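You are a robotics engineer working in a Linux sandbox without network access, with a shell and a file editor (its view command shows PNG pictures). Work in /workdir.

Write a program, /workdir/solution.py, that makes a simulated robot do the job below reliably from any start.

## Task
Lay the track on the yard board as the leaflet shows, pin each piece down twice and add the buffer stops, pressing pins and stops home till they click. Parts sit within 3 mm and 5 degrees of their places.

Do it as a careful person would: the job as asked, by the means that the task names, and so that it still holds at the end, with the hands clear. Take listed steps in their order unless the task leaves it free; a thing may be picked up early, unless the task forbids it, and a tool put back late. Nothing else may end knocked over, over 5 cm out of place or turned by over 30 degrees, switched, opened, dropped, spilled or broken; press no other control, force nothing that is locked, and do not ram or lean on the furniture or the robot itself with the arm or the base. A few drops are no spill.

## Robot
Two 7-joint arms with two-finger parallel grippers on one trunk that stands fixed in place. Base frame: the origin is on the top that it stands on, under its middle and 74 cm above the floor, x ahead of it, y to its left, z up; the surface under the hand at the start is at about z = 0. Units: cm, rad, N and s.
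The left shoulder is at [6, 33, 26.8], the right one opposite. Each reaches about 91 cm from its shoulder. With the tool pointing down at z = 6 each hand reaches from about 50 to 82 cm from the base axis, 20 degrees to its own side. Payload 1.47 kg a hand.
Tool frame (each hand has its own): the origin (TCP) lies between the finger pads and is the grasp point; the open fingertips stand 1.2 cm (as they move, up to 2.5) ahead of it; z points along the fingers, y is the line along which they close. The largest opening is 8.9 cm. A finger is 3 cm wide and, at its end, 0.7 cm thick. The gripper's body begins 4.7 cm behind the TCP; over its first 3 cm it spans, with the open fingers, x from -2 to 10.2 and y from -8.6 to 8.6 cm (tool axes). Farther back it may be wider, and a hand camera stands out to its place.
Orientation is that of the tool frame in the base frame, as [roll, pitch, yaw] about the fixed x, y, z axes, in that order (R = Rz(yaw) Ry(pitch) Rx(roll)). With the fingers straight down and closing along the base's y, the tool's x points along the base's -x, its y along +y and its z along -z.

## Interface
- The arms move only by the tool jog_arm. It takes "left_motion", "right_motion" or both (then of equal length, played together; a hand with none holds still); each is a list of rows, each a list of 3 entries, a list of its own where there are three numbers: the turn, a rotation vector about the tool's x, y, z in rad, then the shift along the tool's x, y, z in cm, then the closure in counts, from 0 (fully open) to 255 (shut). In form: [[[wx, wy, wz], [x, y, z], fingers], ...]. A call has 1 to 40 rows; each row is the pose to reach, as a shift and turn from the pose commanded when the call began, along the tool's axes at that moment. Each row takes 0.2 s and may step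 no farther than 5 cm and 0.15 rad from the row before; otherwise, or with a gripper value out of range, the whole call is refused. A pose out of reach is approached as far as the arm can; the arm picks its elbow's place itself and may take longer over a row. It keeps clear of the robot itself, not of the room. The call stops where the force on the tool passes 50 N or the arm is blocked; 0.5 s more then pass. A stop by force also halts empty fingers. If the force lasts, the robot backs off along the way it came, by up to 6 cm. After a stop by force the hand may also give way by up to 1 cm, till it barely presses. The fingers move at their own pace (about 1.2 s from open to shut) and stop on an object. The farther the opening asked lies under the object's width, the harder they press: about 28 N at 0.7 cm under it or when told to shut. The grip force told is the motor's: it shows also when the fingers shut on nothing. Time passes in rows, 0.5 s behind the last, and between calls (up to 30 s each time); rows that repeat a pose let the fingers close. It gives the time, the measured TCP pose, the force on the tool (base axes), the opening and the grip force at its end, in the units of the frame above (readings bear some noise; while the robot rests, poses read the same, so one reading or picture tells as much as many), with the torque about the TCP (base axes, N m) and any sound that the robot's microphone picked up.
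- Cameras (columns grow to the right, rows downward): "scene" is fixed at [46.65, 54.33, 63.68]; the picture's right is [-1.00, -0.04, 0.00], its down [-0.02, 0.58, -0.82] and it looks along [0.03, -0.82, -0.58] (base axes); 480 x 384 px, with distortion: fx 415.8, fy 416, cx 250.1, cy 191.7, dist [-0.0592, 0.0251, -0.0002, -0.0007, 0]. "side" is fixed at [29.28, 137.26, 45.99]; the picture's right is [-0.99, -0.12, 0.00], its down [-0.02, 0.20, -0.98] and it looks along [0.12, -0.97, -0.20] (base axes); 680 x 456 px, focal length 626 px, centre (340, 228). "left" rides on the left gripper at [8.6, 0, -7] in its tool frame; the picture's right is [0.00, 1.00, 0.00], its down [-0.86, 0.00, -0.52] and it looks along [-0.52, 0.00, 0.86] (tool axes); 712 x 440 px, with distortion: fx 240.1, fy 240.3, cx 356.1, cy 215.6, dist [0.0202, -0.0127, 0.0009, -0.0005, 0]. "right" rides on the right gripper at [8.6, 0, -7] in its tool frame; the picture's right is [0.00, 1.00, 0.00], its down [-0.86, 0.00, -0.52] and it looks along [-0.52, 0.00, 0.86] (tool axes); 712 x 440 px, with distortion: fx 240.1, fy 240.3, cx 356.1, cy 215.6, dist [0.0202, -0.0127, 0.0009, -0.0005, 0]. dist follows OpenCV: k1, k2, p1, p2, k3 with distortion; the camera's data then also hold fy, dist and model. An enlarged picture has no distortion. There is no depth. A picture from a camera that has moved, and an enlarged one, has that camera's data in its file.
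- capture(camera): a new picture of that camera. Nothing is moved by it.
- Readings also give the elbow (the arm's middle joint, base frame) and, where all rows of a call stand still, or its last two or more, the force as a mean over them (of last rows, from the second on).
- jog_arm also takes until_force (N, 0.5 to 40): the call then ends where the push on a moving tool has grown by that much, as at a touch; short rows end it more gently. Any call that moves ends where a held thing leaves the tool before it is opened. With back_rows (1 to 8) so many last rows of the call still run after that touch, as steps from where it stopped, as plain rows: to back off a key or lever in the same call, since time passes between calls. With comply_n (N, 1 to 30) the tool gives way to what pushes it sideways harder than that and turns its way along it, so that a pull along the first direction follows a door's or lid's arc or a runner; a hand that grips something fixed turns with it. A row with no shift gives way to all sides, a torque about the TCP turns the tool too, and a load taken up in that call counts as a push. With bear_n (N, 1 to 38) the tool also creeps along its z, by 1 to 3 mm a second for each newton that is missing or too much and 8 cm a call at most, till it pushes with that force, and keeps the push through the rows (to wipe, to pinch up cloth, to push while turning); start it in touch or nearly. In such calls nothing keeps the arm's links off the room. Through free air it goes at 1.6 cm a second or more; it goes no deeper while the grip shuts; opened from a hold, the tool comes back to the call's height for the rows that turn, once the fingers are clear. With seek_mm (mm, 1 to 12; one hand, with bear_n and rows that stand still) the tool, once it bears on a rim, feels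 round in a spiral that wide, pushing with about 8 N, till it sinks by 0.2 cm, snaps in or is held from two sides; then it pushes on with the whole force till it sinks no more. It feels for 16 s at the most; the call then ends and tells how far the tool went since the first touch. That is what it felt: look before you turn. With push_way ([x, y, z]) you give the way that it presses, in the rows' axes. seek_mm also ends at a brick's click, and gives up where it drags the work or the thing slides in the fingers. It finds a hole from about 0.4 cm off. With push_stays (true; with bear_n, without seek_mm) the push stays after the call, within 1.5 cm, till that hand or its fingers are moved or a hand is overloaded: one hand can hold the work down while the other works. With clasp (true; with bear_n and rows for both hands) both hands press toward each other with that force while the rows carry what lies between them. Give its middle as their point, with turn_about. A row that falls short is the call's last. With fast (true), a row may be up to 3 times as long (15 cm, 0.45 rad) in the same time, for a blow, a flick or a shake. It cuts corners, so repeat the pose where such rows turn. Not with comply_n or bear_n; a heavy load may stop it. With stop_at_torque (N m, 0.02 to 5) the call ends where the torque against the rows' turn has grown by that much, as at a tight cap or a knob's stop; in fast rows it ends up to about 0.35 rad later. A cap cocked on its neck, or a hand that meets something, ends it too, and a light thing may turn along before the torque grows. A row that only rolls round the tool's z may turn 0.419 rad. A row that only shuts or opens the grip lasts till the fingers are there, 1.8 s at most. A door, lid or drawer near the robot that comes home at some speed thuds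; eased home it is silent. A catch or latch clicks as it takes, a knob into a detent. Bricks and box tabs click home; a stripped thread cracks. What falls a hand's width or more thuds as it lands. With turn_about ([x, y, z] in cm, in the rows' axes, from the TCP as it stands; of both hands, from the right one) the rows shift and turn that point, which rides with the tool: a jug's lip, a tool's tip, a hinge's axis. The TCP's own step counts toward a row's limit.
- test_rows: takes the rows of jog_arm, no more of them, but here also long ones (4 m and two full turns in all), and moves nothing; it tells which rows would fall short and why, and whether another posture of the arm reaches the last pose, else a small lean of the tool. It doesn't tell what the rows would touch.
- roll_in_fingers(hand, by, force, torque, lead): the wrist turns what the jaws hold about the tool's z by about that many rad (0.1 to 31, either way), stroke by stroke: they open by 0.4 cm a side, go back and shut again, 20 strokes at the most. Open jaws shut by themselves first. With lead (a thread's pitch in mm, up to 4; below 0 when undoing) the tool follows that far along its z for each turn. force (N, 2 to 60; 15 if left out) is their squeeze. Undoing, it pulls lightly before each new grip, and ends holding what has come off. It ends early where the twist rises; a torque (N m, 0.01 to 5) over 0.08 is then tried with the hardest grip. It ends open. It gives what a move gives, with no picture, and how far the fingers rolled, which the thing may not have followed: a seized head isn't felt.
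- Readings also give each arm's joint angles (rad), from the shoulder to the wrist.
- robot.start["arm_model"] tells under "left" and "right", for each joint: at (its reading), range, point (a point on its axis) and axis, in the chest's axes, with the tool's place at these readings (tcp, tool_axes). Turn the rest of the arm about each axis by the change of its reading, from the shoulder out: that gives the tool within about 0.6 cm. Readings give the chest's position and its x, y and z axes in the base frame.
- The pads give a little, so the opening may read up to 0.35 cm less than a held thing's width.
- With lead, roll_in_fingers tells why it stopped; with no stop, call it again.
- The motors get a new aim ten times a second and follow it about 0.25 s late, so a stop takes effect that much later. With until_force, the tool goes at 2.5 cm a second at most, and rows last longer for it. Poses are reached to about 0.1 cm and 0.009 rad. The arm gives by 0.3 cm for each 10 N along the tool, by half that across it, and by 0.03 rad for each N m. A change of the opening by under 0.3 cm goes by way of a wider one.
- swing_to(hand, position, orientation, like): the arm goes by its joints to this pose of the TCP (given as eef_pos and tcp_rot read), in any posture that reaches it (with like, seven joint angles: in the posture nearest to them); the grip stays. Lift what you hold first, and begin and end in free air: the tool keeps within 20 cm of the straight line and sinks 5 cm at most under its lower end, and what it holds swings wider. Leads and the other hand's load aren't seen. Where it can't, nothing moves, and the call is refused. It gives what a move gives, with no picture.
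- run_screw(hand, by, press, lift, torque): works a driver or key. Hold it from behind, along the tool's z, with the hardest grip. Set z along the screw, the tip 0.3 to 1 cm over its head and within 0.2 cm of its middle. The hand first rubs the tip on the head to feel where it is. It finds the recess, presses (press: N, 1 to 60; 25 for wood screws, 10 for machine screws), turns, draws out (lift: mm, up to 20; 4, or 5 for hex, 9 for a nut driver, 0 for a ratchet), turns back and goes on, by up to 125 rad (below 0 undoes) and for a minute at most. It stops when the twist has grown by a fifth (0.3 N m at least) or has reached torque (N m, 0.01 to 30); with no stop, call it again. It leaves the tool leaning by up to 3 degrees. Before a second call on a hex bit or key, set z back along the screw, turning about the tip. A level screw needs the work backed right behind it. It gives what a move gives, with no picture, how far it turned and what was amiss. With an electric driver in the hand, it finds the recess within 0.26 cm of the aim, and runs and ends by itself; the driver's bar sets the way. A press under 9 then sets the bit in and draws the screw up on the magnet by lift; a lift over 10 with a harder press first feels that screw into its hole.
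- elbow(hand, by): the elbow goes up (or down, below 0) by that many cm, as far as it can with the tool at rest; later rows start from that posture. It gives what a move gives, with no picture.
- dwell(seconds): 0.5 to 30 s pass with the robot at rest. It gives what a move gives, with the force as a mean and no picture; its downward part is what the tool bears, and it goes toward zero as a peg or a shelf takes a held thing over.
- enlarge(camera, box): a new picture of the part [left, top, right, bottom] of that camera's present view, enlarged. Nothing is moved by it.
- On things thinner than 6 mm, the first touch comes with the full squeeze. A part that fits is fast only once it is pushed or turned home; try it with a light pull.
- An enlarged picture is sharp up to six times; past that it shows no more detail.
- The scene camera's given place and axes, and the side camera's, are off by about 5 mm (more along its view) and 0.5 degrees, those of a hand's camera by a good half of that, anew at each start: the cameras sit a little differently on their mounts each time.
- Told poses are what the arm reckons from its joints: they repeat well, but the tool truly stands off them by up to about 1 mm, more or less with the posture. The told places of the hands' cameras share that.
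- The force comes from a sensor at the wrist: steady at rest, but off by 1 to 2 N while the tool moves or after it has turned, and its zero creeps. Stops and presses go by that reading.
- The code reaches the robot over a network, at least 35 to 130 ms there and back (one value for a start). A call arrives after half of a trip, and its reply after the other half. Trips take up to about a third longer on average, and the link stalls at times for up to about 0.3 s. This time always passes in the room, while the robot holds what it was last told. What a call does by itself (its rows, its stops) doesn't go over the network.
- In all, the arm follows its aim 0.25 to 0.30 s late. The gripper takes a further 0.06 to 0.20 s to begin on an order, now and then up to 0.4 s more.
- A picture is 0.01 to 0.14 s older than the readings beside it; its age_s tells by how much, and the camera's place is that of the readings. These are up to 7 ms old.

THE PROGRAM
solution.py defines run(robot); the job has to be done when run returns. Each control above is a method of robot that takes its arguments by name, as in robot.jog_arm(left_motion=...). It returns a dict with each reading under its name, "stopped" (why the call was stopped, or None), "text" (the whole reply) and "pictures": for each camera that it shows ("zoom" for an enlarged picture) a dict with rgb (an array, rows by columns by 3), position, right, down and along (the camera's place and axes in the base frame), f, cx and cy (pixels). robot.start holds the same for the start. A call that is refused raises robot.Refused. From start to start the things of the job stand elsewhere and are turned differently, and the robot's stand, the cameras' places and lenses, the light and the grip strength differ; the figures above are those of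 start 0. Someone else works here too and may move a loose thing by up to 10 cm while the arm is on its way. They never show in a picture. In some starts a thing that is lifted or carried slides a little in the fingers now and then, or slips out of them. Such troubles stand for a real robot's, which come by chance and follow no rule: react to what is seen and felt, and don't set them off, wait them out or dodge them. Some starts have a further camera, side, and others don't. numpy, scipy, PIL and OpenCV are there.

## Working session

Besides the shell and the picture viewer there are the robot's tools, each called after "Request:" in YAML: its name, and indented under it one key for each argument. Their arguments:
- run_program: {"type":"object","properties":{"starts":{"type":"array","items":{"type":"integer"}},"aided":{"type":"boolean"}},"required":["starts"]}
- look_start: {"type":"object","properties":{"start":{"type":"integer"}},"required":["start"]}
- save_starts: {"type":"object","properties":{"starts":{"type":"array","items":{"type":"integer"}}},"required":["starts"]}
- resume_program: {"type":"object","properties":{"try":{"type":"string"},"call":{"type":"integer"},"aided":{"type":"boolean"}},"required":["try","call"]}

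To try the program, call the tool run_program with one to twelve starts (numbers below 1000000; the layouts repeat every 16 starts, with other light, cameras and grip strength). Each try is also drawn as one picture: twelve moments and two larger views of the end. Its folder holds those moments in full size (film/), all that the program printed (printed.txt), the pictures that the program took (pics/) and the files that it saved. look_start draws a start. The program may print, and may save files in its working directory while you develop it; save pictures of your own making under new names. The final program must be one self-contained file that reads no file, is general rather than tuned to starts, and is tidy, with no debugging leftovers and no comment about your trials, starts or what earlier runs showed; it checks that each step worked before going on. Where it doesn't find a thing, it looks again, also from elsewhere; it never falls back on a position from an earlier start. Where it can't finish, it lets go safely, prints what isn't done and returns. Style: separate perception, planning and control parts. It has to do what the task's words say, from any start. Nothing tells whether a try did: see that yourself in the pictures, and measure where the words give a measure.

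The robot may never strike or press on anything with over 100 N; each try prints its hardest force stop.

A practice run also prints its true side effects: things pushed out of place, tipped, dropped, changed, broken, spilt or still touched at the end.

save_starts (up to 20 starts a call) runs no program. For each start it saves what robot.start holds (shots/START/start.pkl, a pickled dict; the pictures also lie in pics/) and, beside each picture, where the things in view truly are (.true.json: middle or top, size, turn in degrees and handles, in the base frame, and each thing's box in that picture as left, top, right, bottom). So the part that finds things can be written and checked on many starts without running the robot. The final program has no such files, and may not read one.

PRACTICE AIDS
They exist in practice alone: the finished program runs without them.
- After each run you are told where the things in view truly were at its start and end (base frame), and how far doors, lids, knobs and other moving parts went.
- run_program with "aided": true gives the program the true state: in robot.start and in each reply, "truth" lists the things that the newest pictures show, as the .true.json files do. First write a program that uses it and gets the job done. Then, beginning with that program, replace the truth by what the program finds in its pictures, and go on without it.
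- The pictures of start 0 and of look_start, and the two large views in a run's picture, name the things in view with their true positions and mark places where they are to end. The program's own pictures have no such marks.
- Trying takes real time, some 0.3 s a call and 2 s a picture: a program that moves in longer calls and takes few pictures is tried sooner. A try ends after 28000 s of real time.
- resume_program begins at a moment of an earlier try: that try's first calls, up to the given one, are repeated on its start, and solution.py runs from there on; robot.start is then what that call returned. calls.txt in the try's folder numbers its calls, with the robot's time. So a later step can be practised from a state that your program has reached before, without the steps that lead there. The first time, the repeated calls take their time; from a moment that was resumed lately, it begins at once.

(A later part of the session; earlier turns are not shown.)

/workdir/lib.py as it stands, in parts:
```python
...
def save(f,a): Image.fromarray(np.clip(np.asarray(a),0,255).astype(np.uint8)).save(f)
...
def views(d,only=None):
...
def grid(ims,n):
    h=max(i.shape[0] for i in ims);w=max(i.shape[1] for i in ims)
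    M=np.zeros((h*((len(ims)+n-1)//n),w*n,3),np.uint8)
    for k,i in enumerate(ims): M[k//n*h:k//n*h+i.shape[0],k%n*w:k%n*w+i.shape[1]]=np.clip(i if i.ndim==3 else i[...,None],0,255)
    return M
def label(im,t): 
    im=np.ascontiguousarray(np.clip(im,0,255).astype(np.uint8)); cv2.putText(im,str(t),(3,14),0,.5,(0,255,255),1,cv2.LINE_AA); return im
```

Request:
run_program:
  starts: [0,1,2,3,4,5,6,7,10,13,14,15]
  aided: true

```text
start 0: the program ran to its end; ended at 52 s after 41 calls; force stops 0; side effects: none; picture: runs/008_start0/film.png
truly, at the start (base frame, cm): yard board middle [47.4, -41.7, 1.6], turned 135.0 degrees; ballasted track point middle [51.8, -20.9, 1.8], turned 135.0 degrees; ballasted straight track middle [83.7, -49.0, 1.8], turned 134.0 degrees; ballasted straight track middle [70.1, -35.2, 1.8], turned 134.0 degrees; ballasted curved track middle [65.1, -40.1, 1.8], turned 134.0 degrees; ballasted straight track middle [78.7, -53.9, 1.8], turned 134.0 degrees; push pin middle [17.7, -7.6, 0.6], turned -118.0 degrees; push pin middle [27.0, -3.3, 0.6], turned -128.0 degrees; push pin middle [41.4, -3.1, 1.2], turned 147.0 degrees; push pin middle [28.8, 7.6, 0.6], turned 78.0 degrees; push pin middle [42.8, 1.2, 0.6], turned -20.0 degrees; push pin middle [60.0, -15.0, 0.6], turned -55.0 degrees; push pin middle [30.7, -13.1, 0.6], turned 147.0 degrees; push pin middle [45.7, -26.2, 1.6], turned 5.0 degrees; push pin middle [54.6, -31.5, 1.2], turned -177.0 degrees; push pin middle [45.8, -9.1, 1.2], turned 0.0 degrees
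truly, at the end (base frame, cm): yard board middle [47.4, -41.7, 1.6], turned 135.0 degrees; ballasted track point middle [51.8, -20.9, 1.8], turned 135.0 degrees; ballasted straight track middle [83.7, -49.0, 1.8], turned 134.0 degrees; ballasted straight track middle [70.1, -35.2, 1.8], turned 134.0 degrees; ballasted curved track middle [65.1, -40.1, 1.8], turned 134.0 degrees; ballasted straight track middle [78.7, -53.9, 1.8], turned 134.0 degrees; push pin middle [17.7, -7.6, 0.6], turned -118.0 degrees; push pin middle [27.0, -3.3, 0.6], turned -128.0 degrees; push pin middle [41.4, -3.1, 1.2], turned 147.0 degrees; push pin middle [28.8, 7.6, 0.6], turned 78.0 degrees; push pin middle [42.8, 1.2, 0.6], turned -20.0 degrees; push pin middle [60.0, -15.0, 0.6], turned -55.0 degrees; push pin middle [30.7, -13.1, 0.6], turned 147.0 degrees; push pin middle [45.7, -26.2, 1.6], turned 5.0 degrees; push pin middle [54.6, -31.5, 1.2], turned -177.0 degrees; push pin middle [45.8, -9.1, 1.2], turned 0.0 degrees

start 1: the program ran to its end; ended at 43 s after 41 calls; force stops 0; side effects: none; picture: runs/008_start1/film.png
truly, at the start (base frame, cm): yard board middle [36.8, -31.1, 1.6], turned 135.0 degrees; ballasted track point middle [41.2, -10.3, 1.8], turned 135.0 degrees; ballasted straight track middle [74.7, -36.7, 1.8], turned 132.0 degrees; ballasted straight track middle [61.6, -22.4, 1.8], turned 132.0 degrees; ballasted curved track middle [56.4, -27.1, 1.8], turned 132.0 degrees; ballasted straight track middle [69.5, -41.4, 1.8], turned 132.0 degrees; push pin middle [37.8, -14.7, 1.2], turned 155.0 degrees; push pin middle [19.9, 14.6, 0.6], turned 79.0 degrees; push pin middle [49.1, -6.3, 0.6], turned -122.0 degrees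; push pin middle [16.0, 11.5, 0.6], turned 109.0 degrees; push pin middle [44.8, -2.2, 0.6], turned -121.0 degrees; push pin middle [24.5, 14.4, 1.2], turned -38.0 degrees; push pin middle [19.4, 18.9, 0.6], turned 164.0 degrees; push pin middle [42.0, 1.7, 1.6], turned 152.0 degrees; push pin middle [10.1, 0.7, 0.6], turned -156.0 degrees; push pin middle [44.1, 0.9, 0.6], turned 167.0 degrees
truly, at the end (base frame, cm): yard board middle [36.8, -31.1, 1.6], turned 135.0 degrees; ballasted track point middle [41.2, -10.3, 1.8], turned 135.0 degrees; ballasted straight track middle [74.7, -36.7, 1.8], turned 132.0 degrees; ballasted straight track middle [61.6, -22.4, 1.8], turned 132.0 degrees; ballasted curved track middle [56.4, -27.1, 1.8], turned 132.0 degrees; ballasted straight track middle [69.5, -41.4, 1.8], turned 132.0 degrees; push pin middle [37.8, -14.7, 1.2], turned 155.0 degrees; push pin middle [19.9, 14.6, 0.6], turned 79.0 degrees; push pin middle [49.1, -6.3, 0.6], turned -122.0 degrees; push pin middle [16.0, 11.5, 0.6], turned 109.0 degrees; push pin middle [44.8, -2.2, 0.6], turned -121.0 degrees; push pin middle [24.5, 14.4, 1.2], turned -38.0 degrees; push pin middle [19.4, 18.9, 0.6], turned 164.0 degrees; push pin middle [42.0, 1.7, 1.6], turned 152.0 degrees; push pin middle [10.1, 0.7, 0.6], turned -156.0 degrees; push pin middle [44.1, 0.9, 0.6], turned 167.0 degrees

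start 2: the program ran to its end; ended at 55 s after 42 calls; force stops 0; side effects: none; picture: runs/008_start2/film.png
truly, at the start (base frame, cm): yard board middle [47.4, -41.7, 1.6], turned 135.0 degrees; ballasted track point middle [51.8, -20.9, 1.8], turned 135.0 degrees; ballasted straight track middle [84.7, -49.0, 1.8], turned 136.0 degrees; ballasted straight track middle [70.6, -35.6, 1.8], turned 136.0 degrees; ballasted curved track middle [65.8, -40.7, 1.8], turned 136.0 degrees; ballasted straight track middle [79.9, -54.1, 1.8], turned 136.0 degrees; push pin middle [32.9, 8.7, 0.6], turned -14.0 degrees; push pin middle [15.0, -5.9, 0.6], turned -120.0 degrees; push pin middle [54.4, -10.7, 0.6], turned -3.0 degrees; push pin middle [20.0, -19.9, 0.6], turned -101.0 degrees; push pin middle [25.8, -12.8, 0.6], turned -117.0 degrees; push pin middle [28.1, -9.7, 0.6], turned -167.0 degrees; push pin middle [59.4, -20.4, 1.2], turned 56.0 degrees; push pin middle [61.5, -27.3, 0.6], turned -117.0 degrees; push pin middle [28.5, 6.0, 0.6], turned -114.0 degrees; push pin middle [21.6, -9.4, 0.6], turned -65.0 degrees
truly, at the end (base frame, cm): yard board middle [47.4, -41.7, 1.6], turned 135.0 degrees; ballasted track point middle [51.8, -20.9, 1.8], turned 135.0 degrees; ballasted straight track middle [84.7, -49.0, 1.8], turned 136.0 degrees; ballasted straight track middle [70.6, -35.6, 1.8], turned 136.0 degrees; ballasted curved track middle [65.8, -40.7, 1.8], turned 136.0 degrees; ballasted straight track middle [79.9, -54.1, 1.8], turned 136.0 degrees; push pin middle [32.9, 8.7, 0.6], turned -14.0 degrees; push pin middle [15.0, -5.9, 0.6], turned -120.0 degrees; push pin middle [54.4, -10.7, 0.6], turned -3.0 degrees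; push pin middle [20.0, -19.9, 0.6], turned -101.0 degrees; push pin middle [25.8, -12.8, 0.6], turned -117.0 degrees; push pin middle [28.1, -9.7, 0.6], turned -167.0 degrees; push pin middle [59.4, -20.4, 1.2], turned 56.0 degrees; push pin middle [61.5, -27.3, 0.6], turned -117.0 degrees; push pin middle [28.5, 6.0, 0.6], turned -114.0 degrees; push pin middle [21.6, -9.4, 0.6], turned -65.0 degrees

start 3: the program ran to its end; ended at 50 s after 42 calls; force stops 0; side effects: none; picture: runs/008_start3/film.png
truly, at the start (base frame, cm): yard board middle [43.9, -31.1, 1.6], turned 135.0 degrees; ballasted track point middle [48.2, -10.3, 1.8], turned 135.0 degrees; ballasted straight track middle [82.6, -37.2, 1.8], turned 139.0 degrees; ballasted straight track middle [67.9, -24.6, 1.8], turned 139.0 degrees; ballasted curved track middle [63.3, -29.9, 1.8], turned 139.0 degrees; ballasted straight track middle [78.0, -42.5, 1.8], turned 139.0 degrees; push pin middle [19.6, 1.0, 0.6], turned -175.0 degrees; push pin middle [31.6, 7.5, 1.2], turned 44.0 degrees; push pin middle [25.5, 0.2, 0.6], turned 91.0 degrees; push pin middle [42.0, 10.2, 0.6], turned 150.0 degrees; push pin middle [16.8, 9.7, 0.6], turned 156.0 degrees; push pin middle [60.0, -6.6, 0.6], turned 113.0 degrees; push pin middle [30.8, 12.0, 1.2], turned 118.0 degrees; push pin middle [16.2, -8.5, 0.6], turned -136.0 degrees; push pin middle [19.6, 12.2, 0.6], turned 3.0 degrees; push pin middle [37.7, 2.8, 1.2], turned -172.0 degrees
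truly, at the end (base frame, cm): yard board middle [43.9, -31.1, 1.6], turned 135.0 degrees; ballasted track point middle [48.2, -10.3, 1.8], turned 135.0 degrees; ballasted straight track middle [82.6, -37.2, 1.8], turned 139.0 degrees; ballasted straight track middle [67.9, -24.6, 1.8], turned 139.0 degrees; ballasted curved track middle [63.3, -29.9, 1.8], turned 139.0 degrees; ballasted straight track middle [78.0, -42.5, 1.8], turned 139.0 degrees; push pin middle [19.6, 1.0, 0.6], turned -175.0 degrees; push pin middle [31.6, 7.5, 1.2], turned 44.0 degrees; push pin middle [42.0, 10.2, 0.6], turned 150.0 degrees; push pin middle [16.8, 9.7, 0.6], turned 156.0 degrees; push pin middle [60.0, -6.6, 0.6], turned 113.0 degrees; push pin middle [30.8, 12.0, 1.2], turned 118.0 degrees; push pin middle [16.2, -8.5, 0.6], turned -136.0 degrees; push pin middle [19.6, 12.2, 0.6], turned 3.0 degrees; push pin middle [37.7, 2.8, 1.2], turned -172.0 degrees; timber buffer stop middle [50.7, -22.4, 1.4], turned -37.0 degrees

start 4: the program ran to its end; ended at 50 s after 42 calls; force stops 0; side effects: none; picture: runs/008_start4/film.png
truly, at the start (base frame, cm): yard board middle [43.9, -31.1, 1.6], turned 135.0 degrees; ballasted track point middle [48.2, -10.3, 1.8], turned 135.0 degrees; ballasted straight track middle [81.4, -36.9, 1.8], turned 137.0 degrees; ballasted straight track middle [67.4, -23.5, 1.8], turned 137.0 degrees; ballasted curved track middle [62.5, -28.6, 1.8], turned 137.0 degrees; ballasted straight track middle [76.6, -41.9, 1.8], turned 137.0 degrees; push pin middle [56.5, -11.0, 1.3], turned 87.0 degrees; push pin middle [59.8, -7.8, 0.6], turned -53.0 degrees; push pin middle [10.7, 0.6, 0.6], turned -37.0 degrees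; push pin middle [35.3, 16.1, 0.6], turned 115.0 degrees; push pin middle [17.0, 12.4, 0.6], turned 33.0 degrees; push pin middle [48.9, -2.3, 1.2], turned 31.0 degrees; push pin middle [61.7, -11.2, 0.6], turned -31.0 degrees; push pin middle [45.4, 4.7, 1.6], turned 171.0 degrees; push pin middle [26.3, 10.0, 0.6], turned -145.0 degrees; push pin middle [37.2, 13.3, 0.6], turned 9.0 degrees
truly, at the end (base frame, cm): yard board middle [43.9, -31.1, 1.6], turned 135.0 degrees; ballasted track point middle [48.2, -10.3, 1.8], turned 135.0 degrees; ballasted straight track middle [81.4, -36.9, 1.8], turned 137.0 degrees; ballasted straight track middle [67.4, -23.5, 1.8], turned 137.0 degrees; ballasted curved track middle [62.5, -28.6, 1.8], turned 137.0 degrees; ballasted straight track middle [76.6, -41.9, 1.8], turned 137.0 degrees; push pin middle [56.5, -11.0, 1.3], turned 87.0 degrees; push pin middle [59.8, -7.8, 0.6], turned -53.0 degrees; push pin middle [10.7, 0.6, 0.6], turned -37.0 degrees; push pin middle [35.3, 16.1, 0.6], turned 115.0 degrees; push pin middle [17.0, 12.4, 0.6], turned 33.0 degrees; push pin middle [48.9, -2.3, 1.2], turned 31.0 degrees; push pin middle [61.7, -11.2, 0.6], turned -31.0 degrees; push pin middle [45.4, 4.7, 1.6], turned 171.0 degrees; push pin middle [26.3, 10.0, 0.6], turned -145.0 degrees; push pin middle [37.2, 13.3, 0.6], turned 9.0 degrees

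start 5: the program ran to its end; ended at 53 s after 42 calls; force stops 0; side effects: none; picture: runs/008_start5/film.png
truly, at the start (base frame, cm): yard board middle [47.4, -41.7, 1.6], turned 135.0 degrees; ballasted track point middle [51.8, -20.9, 1.8], turned 135.0 degrees; ballasted straight track middle [85.3, -47.9, 1.8], turned 132.0 degrees; ballasted straight track middle [72.3, -33.5, 1.8], turned 132.0 degrees; ballasted curved track middle [67.1, -38.2, 1.8], turned 132.0 degrees; ballasted straight track middle [80.1, -52.6, 1.8], turned 132.0 degrees; push pin middle [44.5, -25.5, 0.6], turned 59.0 degrees; push pin middle [32.7, 3.7, 0.6], turned -16.0 degrees; push pin middle [42.8, 1.7, 0.6], turned 16.0 degrees; push pin middle [50.8, -27.8, 1.2], turned -161.0 degrees; push pin middle [27.5, -13.6, 0.6], turned 144.0 degrees; push pin middle [52.9, -7.2, 0.6], turned -120.0 degrees; push pin middle [36.9, -3.3, 1.2], turned 45.0 degrees; push pin middle [41.1, -20.0, 0.7], turned -46.0 degrees; push pin middle [37.1, -13.4, 2.5], turned 153.0 degrees; push pin middle [20.3, -9.5, 0.6], turned 104.0 degrees
truly, at the end (base frame, cm): yard board middle [47.4, -41.7, 1.6], turned 135.0 degrees; ballasted track point middle [51.8, -20.9, 1.8], turned 135.0 degrees; ballasted straight track middle [85.3, -47.9, 1.8], turned 132.0 degrees; ballasted straight track middle [72.3, -33.5, 1.8], turned 132.0 degrees; ballasted curved track middle [67.1, -38.2, 1.8], turned 132.0 degrees; ballasted straight track middle [80.1, -52.6, 1.8], turned 132.0 degrees; push pin middle [44.5, -25.5, 0.6], turned 59.0 degrees; push pin middle [32.7, 3.7, 0.6], turned -16.0 degrees; push pin middle [42.8, 1.7, 0.6], turned 16.0 degrees; push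 pin middle [50.8, -27.8, 1.2], turned -161.0 degrees; push pin middle [27.5, -13.6, 0.6], turned 144.0 degrees; push pin middle [52.9, -7.2, 0.6], turned -120.0 degrees; push pin middle [36.9, -3.3, 1.2], turned 45.0 degrees; push pin middle [41.1, -20.0, 0.7], turned -46.0 degrees; push pin middle [37.1, -13.4, 2.5], turned 153.0 degrees; push pin middle [20.3, -9.5, 0.6], turned 104.0 degrees

start 6: the program ran to its end; ended at 49 s after 42 calls; force stops 0; side effects: none; picture: runs/008_start6/film.png
truly, at the start (base frame, cm): yard board middle [43.9, -31.1, 1.6], turned 135.0 degrees; ballasted track point middle [48.2, -10.3, 1.8], turned 135.0 degrees; ballasted straight track middle [80.5, -37.7, 1.8], turned 133.0 degrees; ballasted straight track middle [67.1, -23.7, 1.8], turned 133.0 degrees; ballasted curved track middle [62.1, -28.5, 1.8], turned 133.0 degrees; ballasted straight track middle [75.4, -42.6, 1.8], turned 133.0 degrees; push pin middle [54.8, -1.5, 0.6], turned -144.0 degrees; push pin middle [27.9, -1.7, 0.6], turned -154.0 degrees; push pin middle [39.6, 0.8, 1.2], turned 71.0 degrees; push pin middle [17.6, 7.4, 0.6], turned 24.0 degrees; push pin middle [22.1, -4.6, 0.6], turned 178.0 degrees; push pin middle [35.9, 8.4, 1.7], turned -107.0 degrees; push pin middle [33.1, 6.5, 1.2], turned 41.0 degrees; push pin middle [55.9, -8.0, 1.2], turned -23.0 degrees; push pin middle [44.2, 9.1, 0.6], turned -123.0 degrees; push pin middle [27.8, 15.3, 0.6], turned 118.0 degrees
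truly, at the end (base frame, cm): yard board middle [43.9, -31.1, 1.6], turned 135.0 degrees; ballasted track point middle [48.2, -10.3, 1.8], turned 135.0 degrees; ballasted straight track middle [80.5, -37.7, 1.8], turned 133.0 degrees; ballasted straight track middle [67.1, -23.7, 1.8], turned 133.0 degrees; ballasted curved track middle [62.1, -28.5, 1.8], turned 133.0 degrees; ballasted straight track middle [75.4, -42.6, 1.8], turned 133.0 degrees; push pin middle [54.8, -1.5, 0.6], turned -144.0 degrees; push pin middle [27.9, -1.7, 0.6], turned -154.0 degrees; push pin middle [39.6, 0.8, 1.2], turned 71.0 degrees; push pin middle [17.6, 7.4, 0.6], turned 24.0 degrees; push pin middle [22.1, -4.6, 0.6], turned 178.0 degrees; push pin middle [35.9, 8.4, 1.7], turned -107.0 degrees; push pin middle [33.1, 6.5, 1.2], turned 41.0 degrees; push pin middle [55.9, -8.0, 1.2], turned -23.0 degrees; push pin middle [44.2, 9.1, 0.6], turned -123.0 degrees; push pin middle [27.8, 15.3, 0.6], turned 118.0 degrees

start 7: the program ran to its end; ended at 51 s after 42 calls; force stops 0; side effects: none; picture: runs/008_start7/film.png
truly, at the start (base frame, cm): yard board middle [47.4, -41.7, 1.6], turned 135.0 degrees; ballasted track point middle [51.8, -20.9, 1.8], turned 135.0 degrees; ballasted straight track middle [84.5, -49.1, 1.8], turned 131.0 degrees; ballasted straight track middle [71.9, -34.4, 1.8], turned 131.0 degrees; ballasted curved track middle [66.6, -38.9, 1.8], turned 131.0 degrees; ballasted straight track middle [79.2, -53.7, 1.8], turned 131.0 degrees; push pin middle [35.5, -15.4, 0.6], turned 30.0 degrees; push pin middle [60.6, -19.8, 1.2], turned -53.0 degrees; push pin middle [31.9, -13.2, 0.6], turned -135.0 degrees; push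 pin middle [47.4, -23.9, 1.2], turned 91.0 degrees; push pin middle [16.2, 0.1, 0.6], turned -127.0 degrees; push pin middle [18.9, -15.1, 0.6], turned 64.0 degrees; push pin middle [26.9, -3.5, 0.6], turned -122.0 degrees; push pin middle [48.5, -6.6, 0.6], turned 142.0 degrees; push pin middle [26.5, -14.9, 0.6], turned -20.0 degrees; push pin middle [14.2, -10.6, 0.6], turned -86.0 degrees
truly, at the end (base frame, cm): yard board middle [47.4, -41.7, 1.6], turned 135.0 degrees; ballasted track point middle [51.8, -20.9, 1.8], turned 135.0 degrees; ballasted straight track middle [84.5, -49.1, 1.8], turned 131.0 degrees; ballasted straight track middle [71.9, -34.4, 1.8], turned 131.0 degrees; ballasted curved track middle [66.6, -38.9, 1.8], turned 131.0 degrees; ballasted straight track middle [79.2, -53.7, 1.8], turned 131.0 degrees; push pin middle [35.5, -15.4, 0.6], turned 30.0 degrees; push pin middle [60.6, -19.8, 1.2], turned -53.0 degrees; push pin middle [31.9, -13.2, 0.6], turned -135.0 degrees; push pin middle [47.4, -23.9, 1.2], turned 91.0 degrees; push pin middle [16.2, 0.1, 0.6], turned -127.0 degrees; push pin middle [18.9, -15.1, 0.6], turned 64.0 degrees; push pin middle [26.9, -3.5, 0.6], turned -122.0 degrees; push pin middle [48.5, -6.6, 0.6], turned 142.0 degrees; push pin middle [26.5, -14.9, 0.6], turned -20.0 degrees; push pin middle [14.2, -10.6, 0.6], turned -86.0 degrees

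start 10: the program ran to its end; ended at 47 s after 41 calls; force stops 0; side effects: none; picture: runs/008_start10/film.png
truly, at the start (base frame, cm): yard board middle [36.8, -31.1, 1.6], turned 135.0 degrees; ballasted track point middle [41.2, -10.3, 1.8], turned 135.0 degrees; ballasted straight track middle [75.5, -37.3, 1.8], turned 135.0 degrees; ballasted straight track middle [61.9, -23.5, 1.8], turned 135.0 degrees; ballasted curved track middle [56.9, -28.4, 1.8], turned 135.0 degrees; ballasted straight track middle [70.5, -42.2, 1.8], turned 135.0 degrees; push pin middle [33.7, 10.6, 0.6], turned 46.0 degrees; push pin middle [16.1, -5.1, 0.6], turned -26.0 degrees; push pin middle [27.8, 11.4, 1.3], turned -161.0 degrees; push pin middle [13.0, -0.7, 0.6], turned 156.0 degrees; push pin middle [40.0, 2.2, 0.6], turned 114.0 degrees; push pin middle [53.0, -9.8, 0.6], turned 79.0 degrees; push pin middle [36.1, 9.8, 0.6], turned -119.0 degrees; push pin middle [49.0, -4.4, 0.6], turned 78.0 degrees; push pin middle [34.3, -13.0, 1.2], turned 129.0 degrees; push pin middle [17.6, 7.0, 1.2], turned 141.0 degrees
truly, at the end (base frame, cm): yard board middle [36.8, -31.1, 1.6], turned 135.0 degrees; ballasted track point middle [41.2, -10.3, 1.8], turned 135.0 degrees; ballasted straight track middle [75.5, -37.3, 1.8], turned 135.0 degrees; ballasted straight track middle [61.9, -23.5, 1.8], turned 135.0 degrees; ballasted curved track middle [56.9, -28.4, 1.8], turned 135.0 degrees; ballasted straight track middle [70.5, -42.2, 1.8], turned 135.0 degrees; push pin middle [33.7, 10.6, 0.6], turned 46.0 degrees; push pin middle [16.1, -5.1, 0.6], turned -26.0 degrees; push pin middle [27.8, 11.4, 1.3], turned -161.0 degrees; push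 pin middle [13.0, -0.7, 0.6], turned 156.0 degrees; push pin middle [40.0, 2.2, 0.6], turned 114.0 degrees; push pin middle [53.0, -9.8, 0.6], turned 79.0 degrees; push pin middle [36.1, 9.8, 0.6], turned -119.0 degrees; push pin middle [49.0, -4.4, 0.6], turned 78.0 degrees; push pin middle [34.3, -13.0, 1.2], turned 129.0 degrees; push pin middle [17.6, 7.0, 1.2], turned 141.0 degrees

start 13: the program ran to its end; ended at 52 s after 43 calls; force stops 0; side effects: none; picture: runs/008_start13/film.png
truly, at the start (base frame, cm): yard board middle [43.9, -31.1, 1.6], turned 135.0 degrees; ballasted track point middle [48.2, -10.3, 1.8], turned 135.0 degrees; ballasted straight track middle [81.2, -36.9, 1.8], turned 137.0 degrees; ballasted straight track middle [67.0, -23.6, 1.8], turned 137.0 degrees; ballasted curved track middle [62.3, -28.8, 1.8], turned 137.0 degrees; ballasted straight track middle [76.5, -42.0, 1.8], turned 137.0 degrees; push pin middle [36.6, 15.9, 0.6], turned -162.0 degrees; push pin middle [42.1, 7.5, 0.6], turned -141.0 degrees; push pin middle [55.2, -4.5, 0.6], turned -174.0 degrees; push pin middle [62.3, -8.0, 0.6], turned -12.0 degrees; push pin middle [26.8, 15.6, 0.6], turned -66.0 degrees; push pin middle [20.2, 1.0, 0.6], turned 94.0 degrees; push pin middle [35.4, 5.5, 1.2], turned 178.0 degrees; push pin middle [22.7, 9.2, 0.6], turned -23.0 degrees; push pin middle [24.0, 14.8, 0.6], turned 42.0 degrees; push pin middle [52.8, -2.8, 0.6], turned -62.0 degrees
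truly, at the end (base frame, cm): yard board middle [43.9, -31.1, 1.6], turned 135.0 degrees; ballasted track point middle [48.2, -10.3, 1.8], turned 135.0 degrees; ballasted straight track middle [81.2, -36.9, 1.8], turned 137.0 degrees; ballasted straight track middle [67.0, -23.6, 1.8], turned 137.0 degrees; ballasted curved track middle [62.3, -28.8, 1.8], turned 137.0 degrees; ballasted straight track middle [76.5, -42.0, 1.8], turned 137.0 degrees; push pin middle [36.6, 15.9, 0.6], turned -162.0 degrees; push pin middle [42.1, 7.5, 0.6], turned -141.0 degrees; push pin middle [55.2, -4.5, 0.6], turned -174.0 degrees; push pin middle [62.3, -8.0, 0.6], turned -12.0 degrees; push pin middle [26.8, 15.6, 0.6], turned -66.0 degrees; push pin middle [20.2, 1.0, 0.6], turned 94.0 degrees; push pin middle [35.4, 5.5, 1.2], turned 178.0 degrees; push pin middle [22.7, 9.2, 0.6], turned -23.0 degrees; push pin middle [24.0, 14.8, 0.6], turned 42.0 degrees; push pin middle [52.8, -2.8, 0.6], turned -62.0 degrees

start 14: the program ran to its end; ended at 50 s after 42 calls; force stops 0; side effects: none; picture: runs/008_start14/film.png
truly, at the start (base frame, cm): yard board middle [47.4, -41.7, 1.6], turned 135.0 degrees; ballasted track point middle [51.8, -20.9, 1.8], turned 135.0 degrees; ballasted straight track middle [85.2, -48.0, 1.8], turned 138.0 degrees; ballasted straight track middle [70.7, -35.1, 1.8], turned 138.0 degrees; ballasted curved track middle [66.1, -40.3, 1.8], turned 138.0 degrees; ballasted straight track middle [80.6, -53.2, 1.8], turned 138.0 degrees; push pin middle [29.2, -11.9, 0.6], turned -3.0 degrees; push pin middle [52.3, -32.7, 0.6], turned 38.0 degrees; push pin middle [20.1, -7.6, 0.6], turned 139.0 degrees; push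 pin middle [41.3, -17.9, 1.2], turned 88.0 degrees; push pin middle [53.8, -8.6, 0.6], turned 10.0 degrees; push pin middle [46.5, -3.7, 0.6], turned -53.0 degrees; push pin middle [41.9, -23.5, 0.6], turned -96.0 degrees; push pin middle [46.7, -23.1, 1.2], turned 155.0 degrees; push pin middle [51.0, -5.3, 0.6], turned 30.0 degrees; push pin middle [59.3, -16.3, 1.6], turned 132.0 degrees
truly, at the end (base frame, cm): yard board middle [47.4, -41.7, 1.6], turned 135.0 degrees; ballasted track point middle [51.8, -20.9, 1.8], turned 135.0 degrees; ballasted straight track middle [85.2, -48.0, 1.8], turned 138.0 degrees; ballasted straight track middle [70.7, -35.1, 1.8], turned 138.0 degrees; ballasted curved track middle [66.1, -40.3, 1.8], turned 138.0 degrees; ballasted straight track middle [80.6, -53.2, 1.8], turned 138.0 degrees; push pin middle [29.2, -11.9, 0.6], turned -3.0 degrees; push pin middle [52.3, -32.7, 0.6], turned 38.0 degrees; push pin middle [20.1, -7.6, 0.6], turned 139.0 degrees; push pin middle [41.3, -17.9, 1.2], turned 88.0 degrees; push pin middle [53.8, -8.6, 0.6], turned 10.0 degrees; push pin middle [46.5, -3.7, 0.6], turned -53.0 degrees; push pin middle [41.9, -23.5, 0.6], turned -96.0 degrees; push pin middle [46.7, -23.1, 1.2], turned 155.0 degrees; push pin middle [51.0, -5.3, 0.6], turned 30.0 degrees; push pin middle [59.3, -16.3, 1.6], turned 132.0 degrees

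start 15: the program ran to its end; ended at 52 s after 41 calls; force stops 0; side effects: none; picture: runs/008_start15/film.png
truly, at the start (base frame, cm): yard board middle [47.0, -41.6, 1.6], turned -43.0 degrees; ballasted track point middle [48.3, -17.4, 1.8], turned 135.0 degrees; ballasted straight track middle [82.4, -45.3, 1.8], turned 134.0 degrees; ballasted straight track middle [68.9, -31.3, 1.8], turned 134.0 degrees; ballasted curved track middle [63.9, -36.1, 1.8], turned 134.0 degrees; ballasted straight track middle [77.3, -50.1, 1.8], turned 134.0 degrees; push pin middle [24.9, -11.0, 0.6], turned 34.0 degrees; push pin middle [28.9, 12.6, 0.6], turned 64.0 degrees; push pin middle [32.0, 4.4, 1.2], turned -60.0 degrees; push pin middle [24.0, 9.6, 0.6], turned -60.0 degrees; push pin middle [16.4, -6.0, 0.6], turned 19.0 degrees; push pin middle [18.8, 0.9, 0.6], turned 33.0 degrees; push pin middle [53.2, -30.9, 0.6], turned -155.0 degrees; push pin middle [28.2, -14.2, 0.6], turned 76.0 degrees; push pin middle [37.9, 4.5, 0.6], turned 58.0 degrees; push pin middle [18.0, -14.3, 0.6], turned -85.0 degrees
truly, at the end (base frame, cm): yard board middle [47.0, -41.6, 1.6], turned -43.0 degrees; ballasted track point middle [48.3, -17.4, 1.8], turned 135.0 degrees; ballasted straight track middle [82.4, -45.3, 1.8], turned 134.0 degrees; ballasted straight track middle [68.9, -31.3, 1.8], turned 134.0 degrees; ballasted curved track middle [63.9, -36.1, 1.8], turned 134.0 degrees; ballasted straight track middle [77.3, -50.1, 1.8], turned 134.0 degrees; push pin middle [24.9, -11.0, 0.6], turned 34.0 degrees; push pin middle [28.9, 12.6, 0.6], turned 64.0 degrees; push pin middle [32.0, 4.4, 1.2], turned -60.0 degrees; push pin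 middle [24.0, 9.6, 0.6], turned -60.0 degrees; push pin middle [16.4, -6.0, 0.6], turned 19.0 degrees; push pin middle [18.8, 0.9, 0.6], turned 33.0 degrees; push pin middle [53.2, -30.9, 0.6], turned -155.0 degrees; push pin middle [28.2, -14.2, 0.6], turned 76.0 degrees; push pin middle [37.9, 4.5, 0.6], turned 58.0 degrees; push pin middle [18.0, -14.3, 0.6], turned -85.0 degrees
```

```bash
cd /workdir; grep -E "skip|REF|stop|\['" runs/008*/log.txt | cut -c1-200; python3 - <<'E'
from lib import *
ims=[]
for d in sorted(glob.glob('runs/008*'),key=lambda s:int(s.split('start')[1])):
    V=list(views(d).values())[8:]
    V=[v for v in V if v.focal[0]>1050 and v.opening>8]
    ims+=[label(cv2.resize(v.rgb[:,136:576],(170,170),interpolation=cv2.INTER_AREA),d[14:]+':%d'%v.n) for v in V]+[np.zeros((9,9,3))]*(10-len(V))
save('v/a.png',grid(ims[:60],10));save('v/b.png',grid(ims[60:],10))
E
```

```text
(no output)
```

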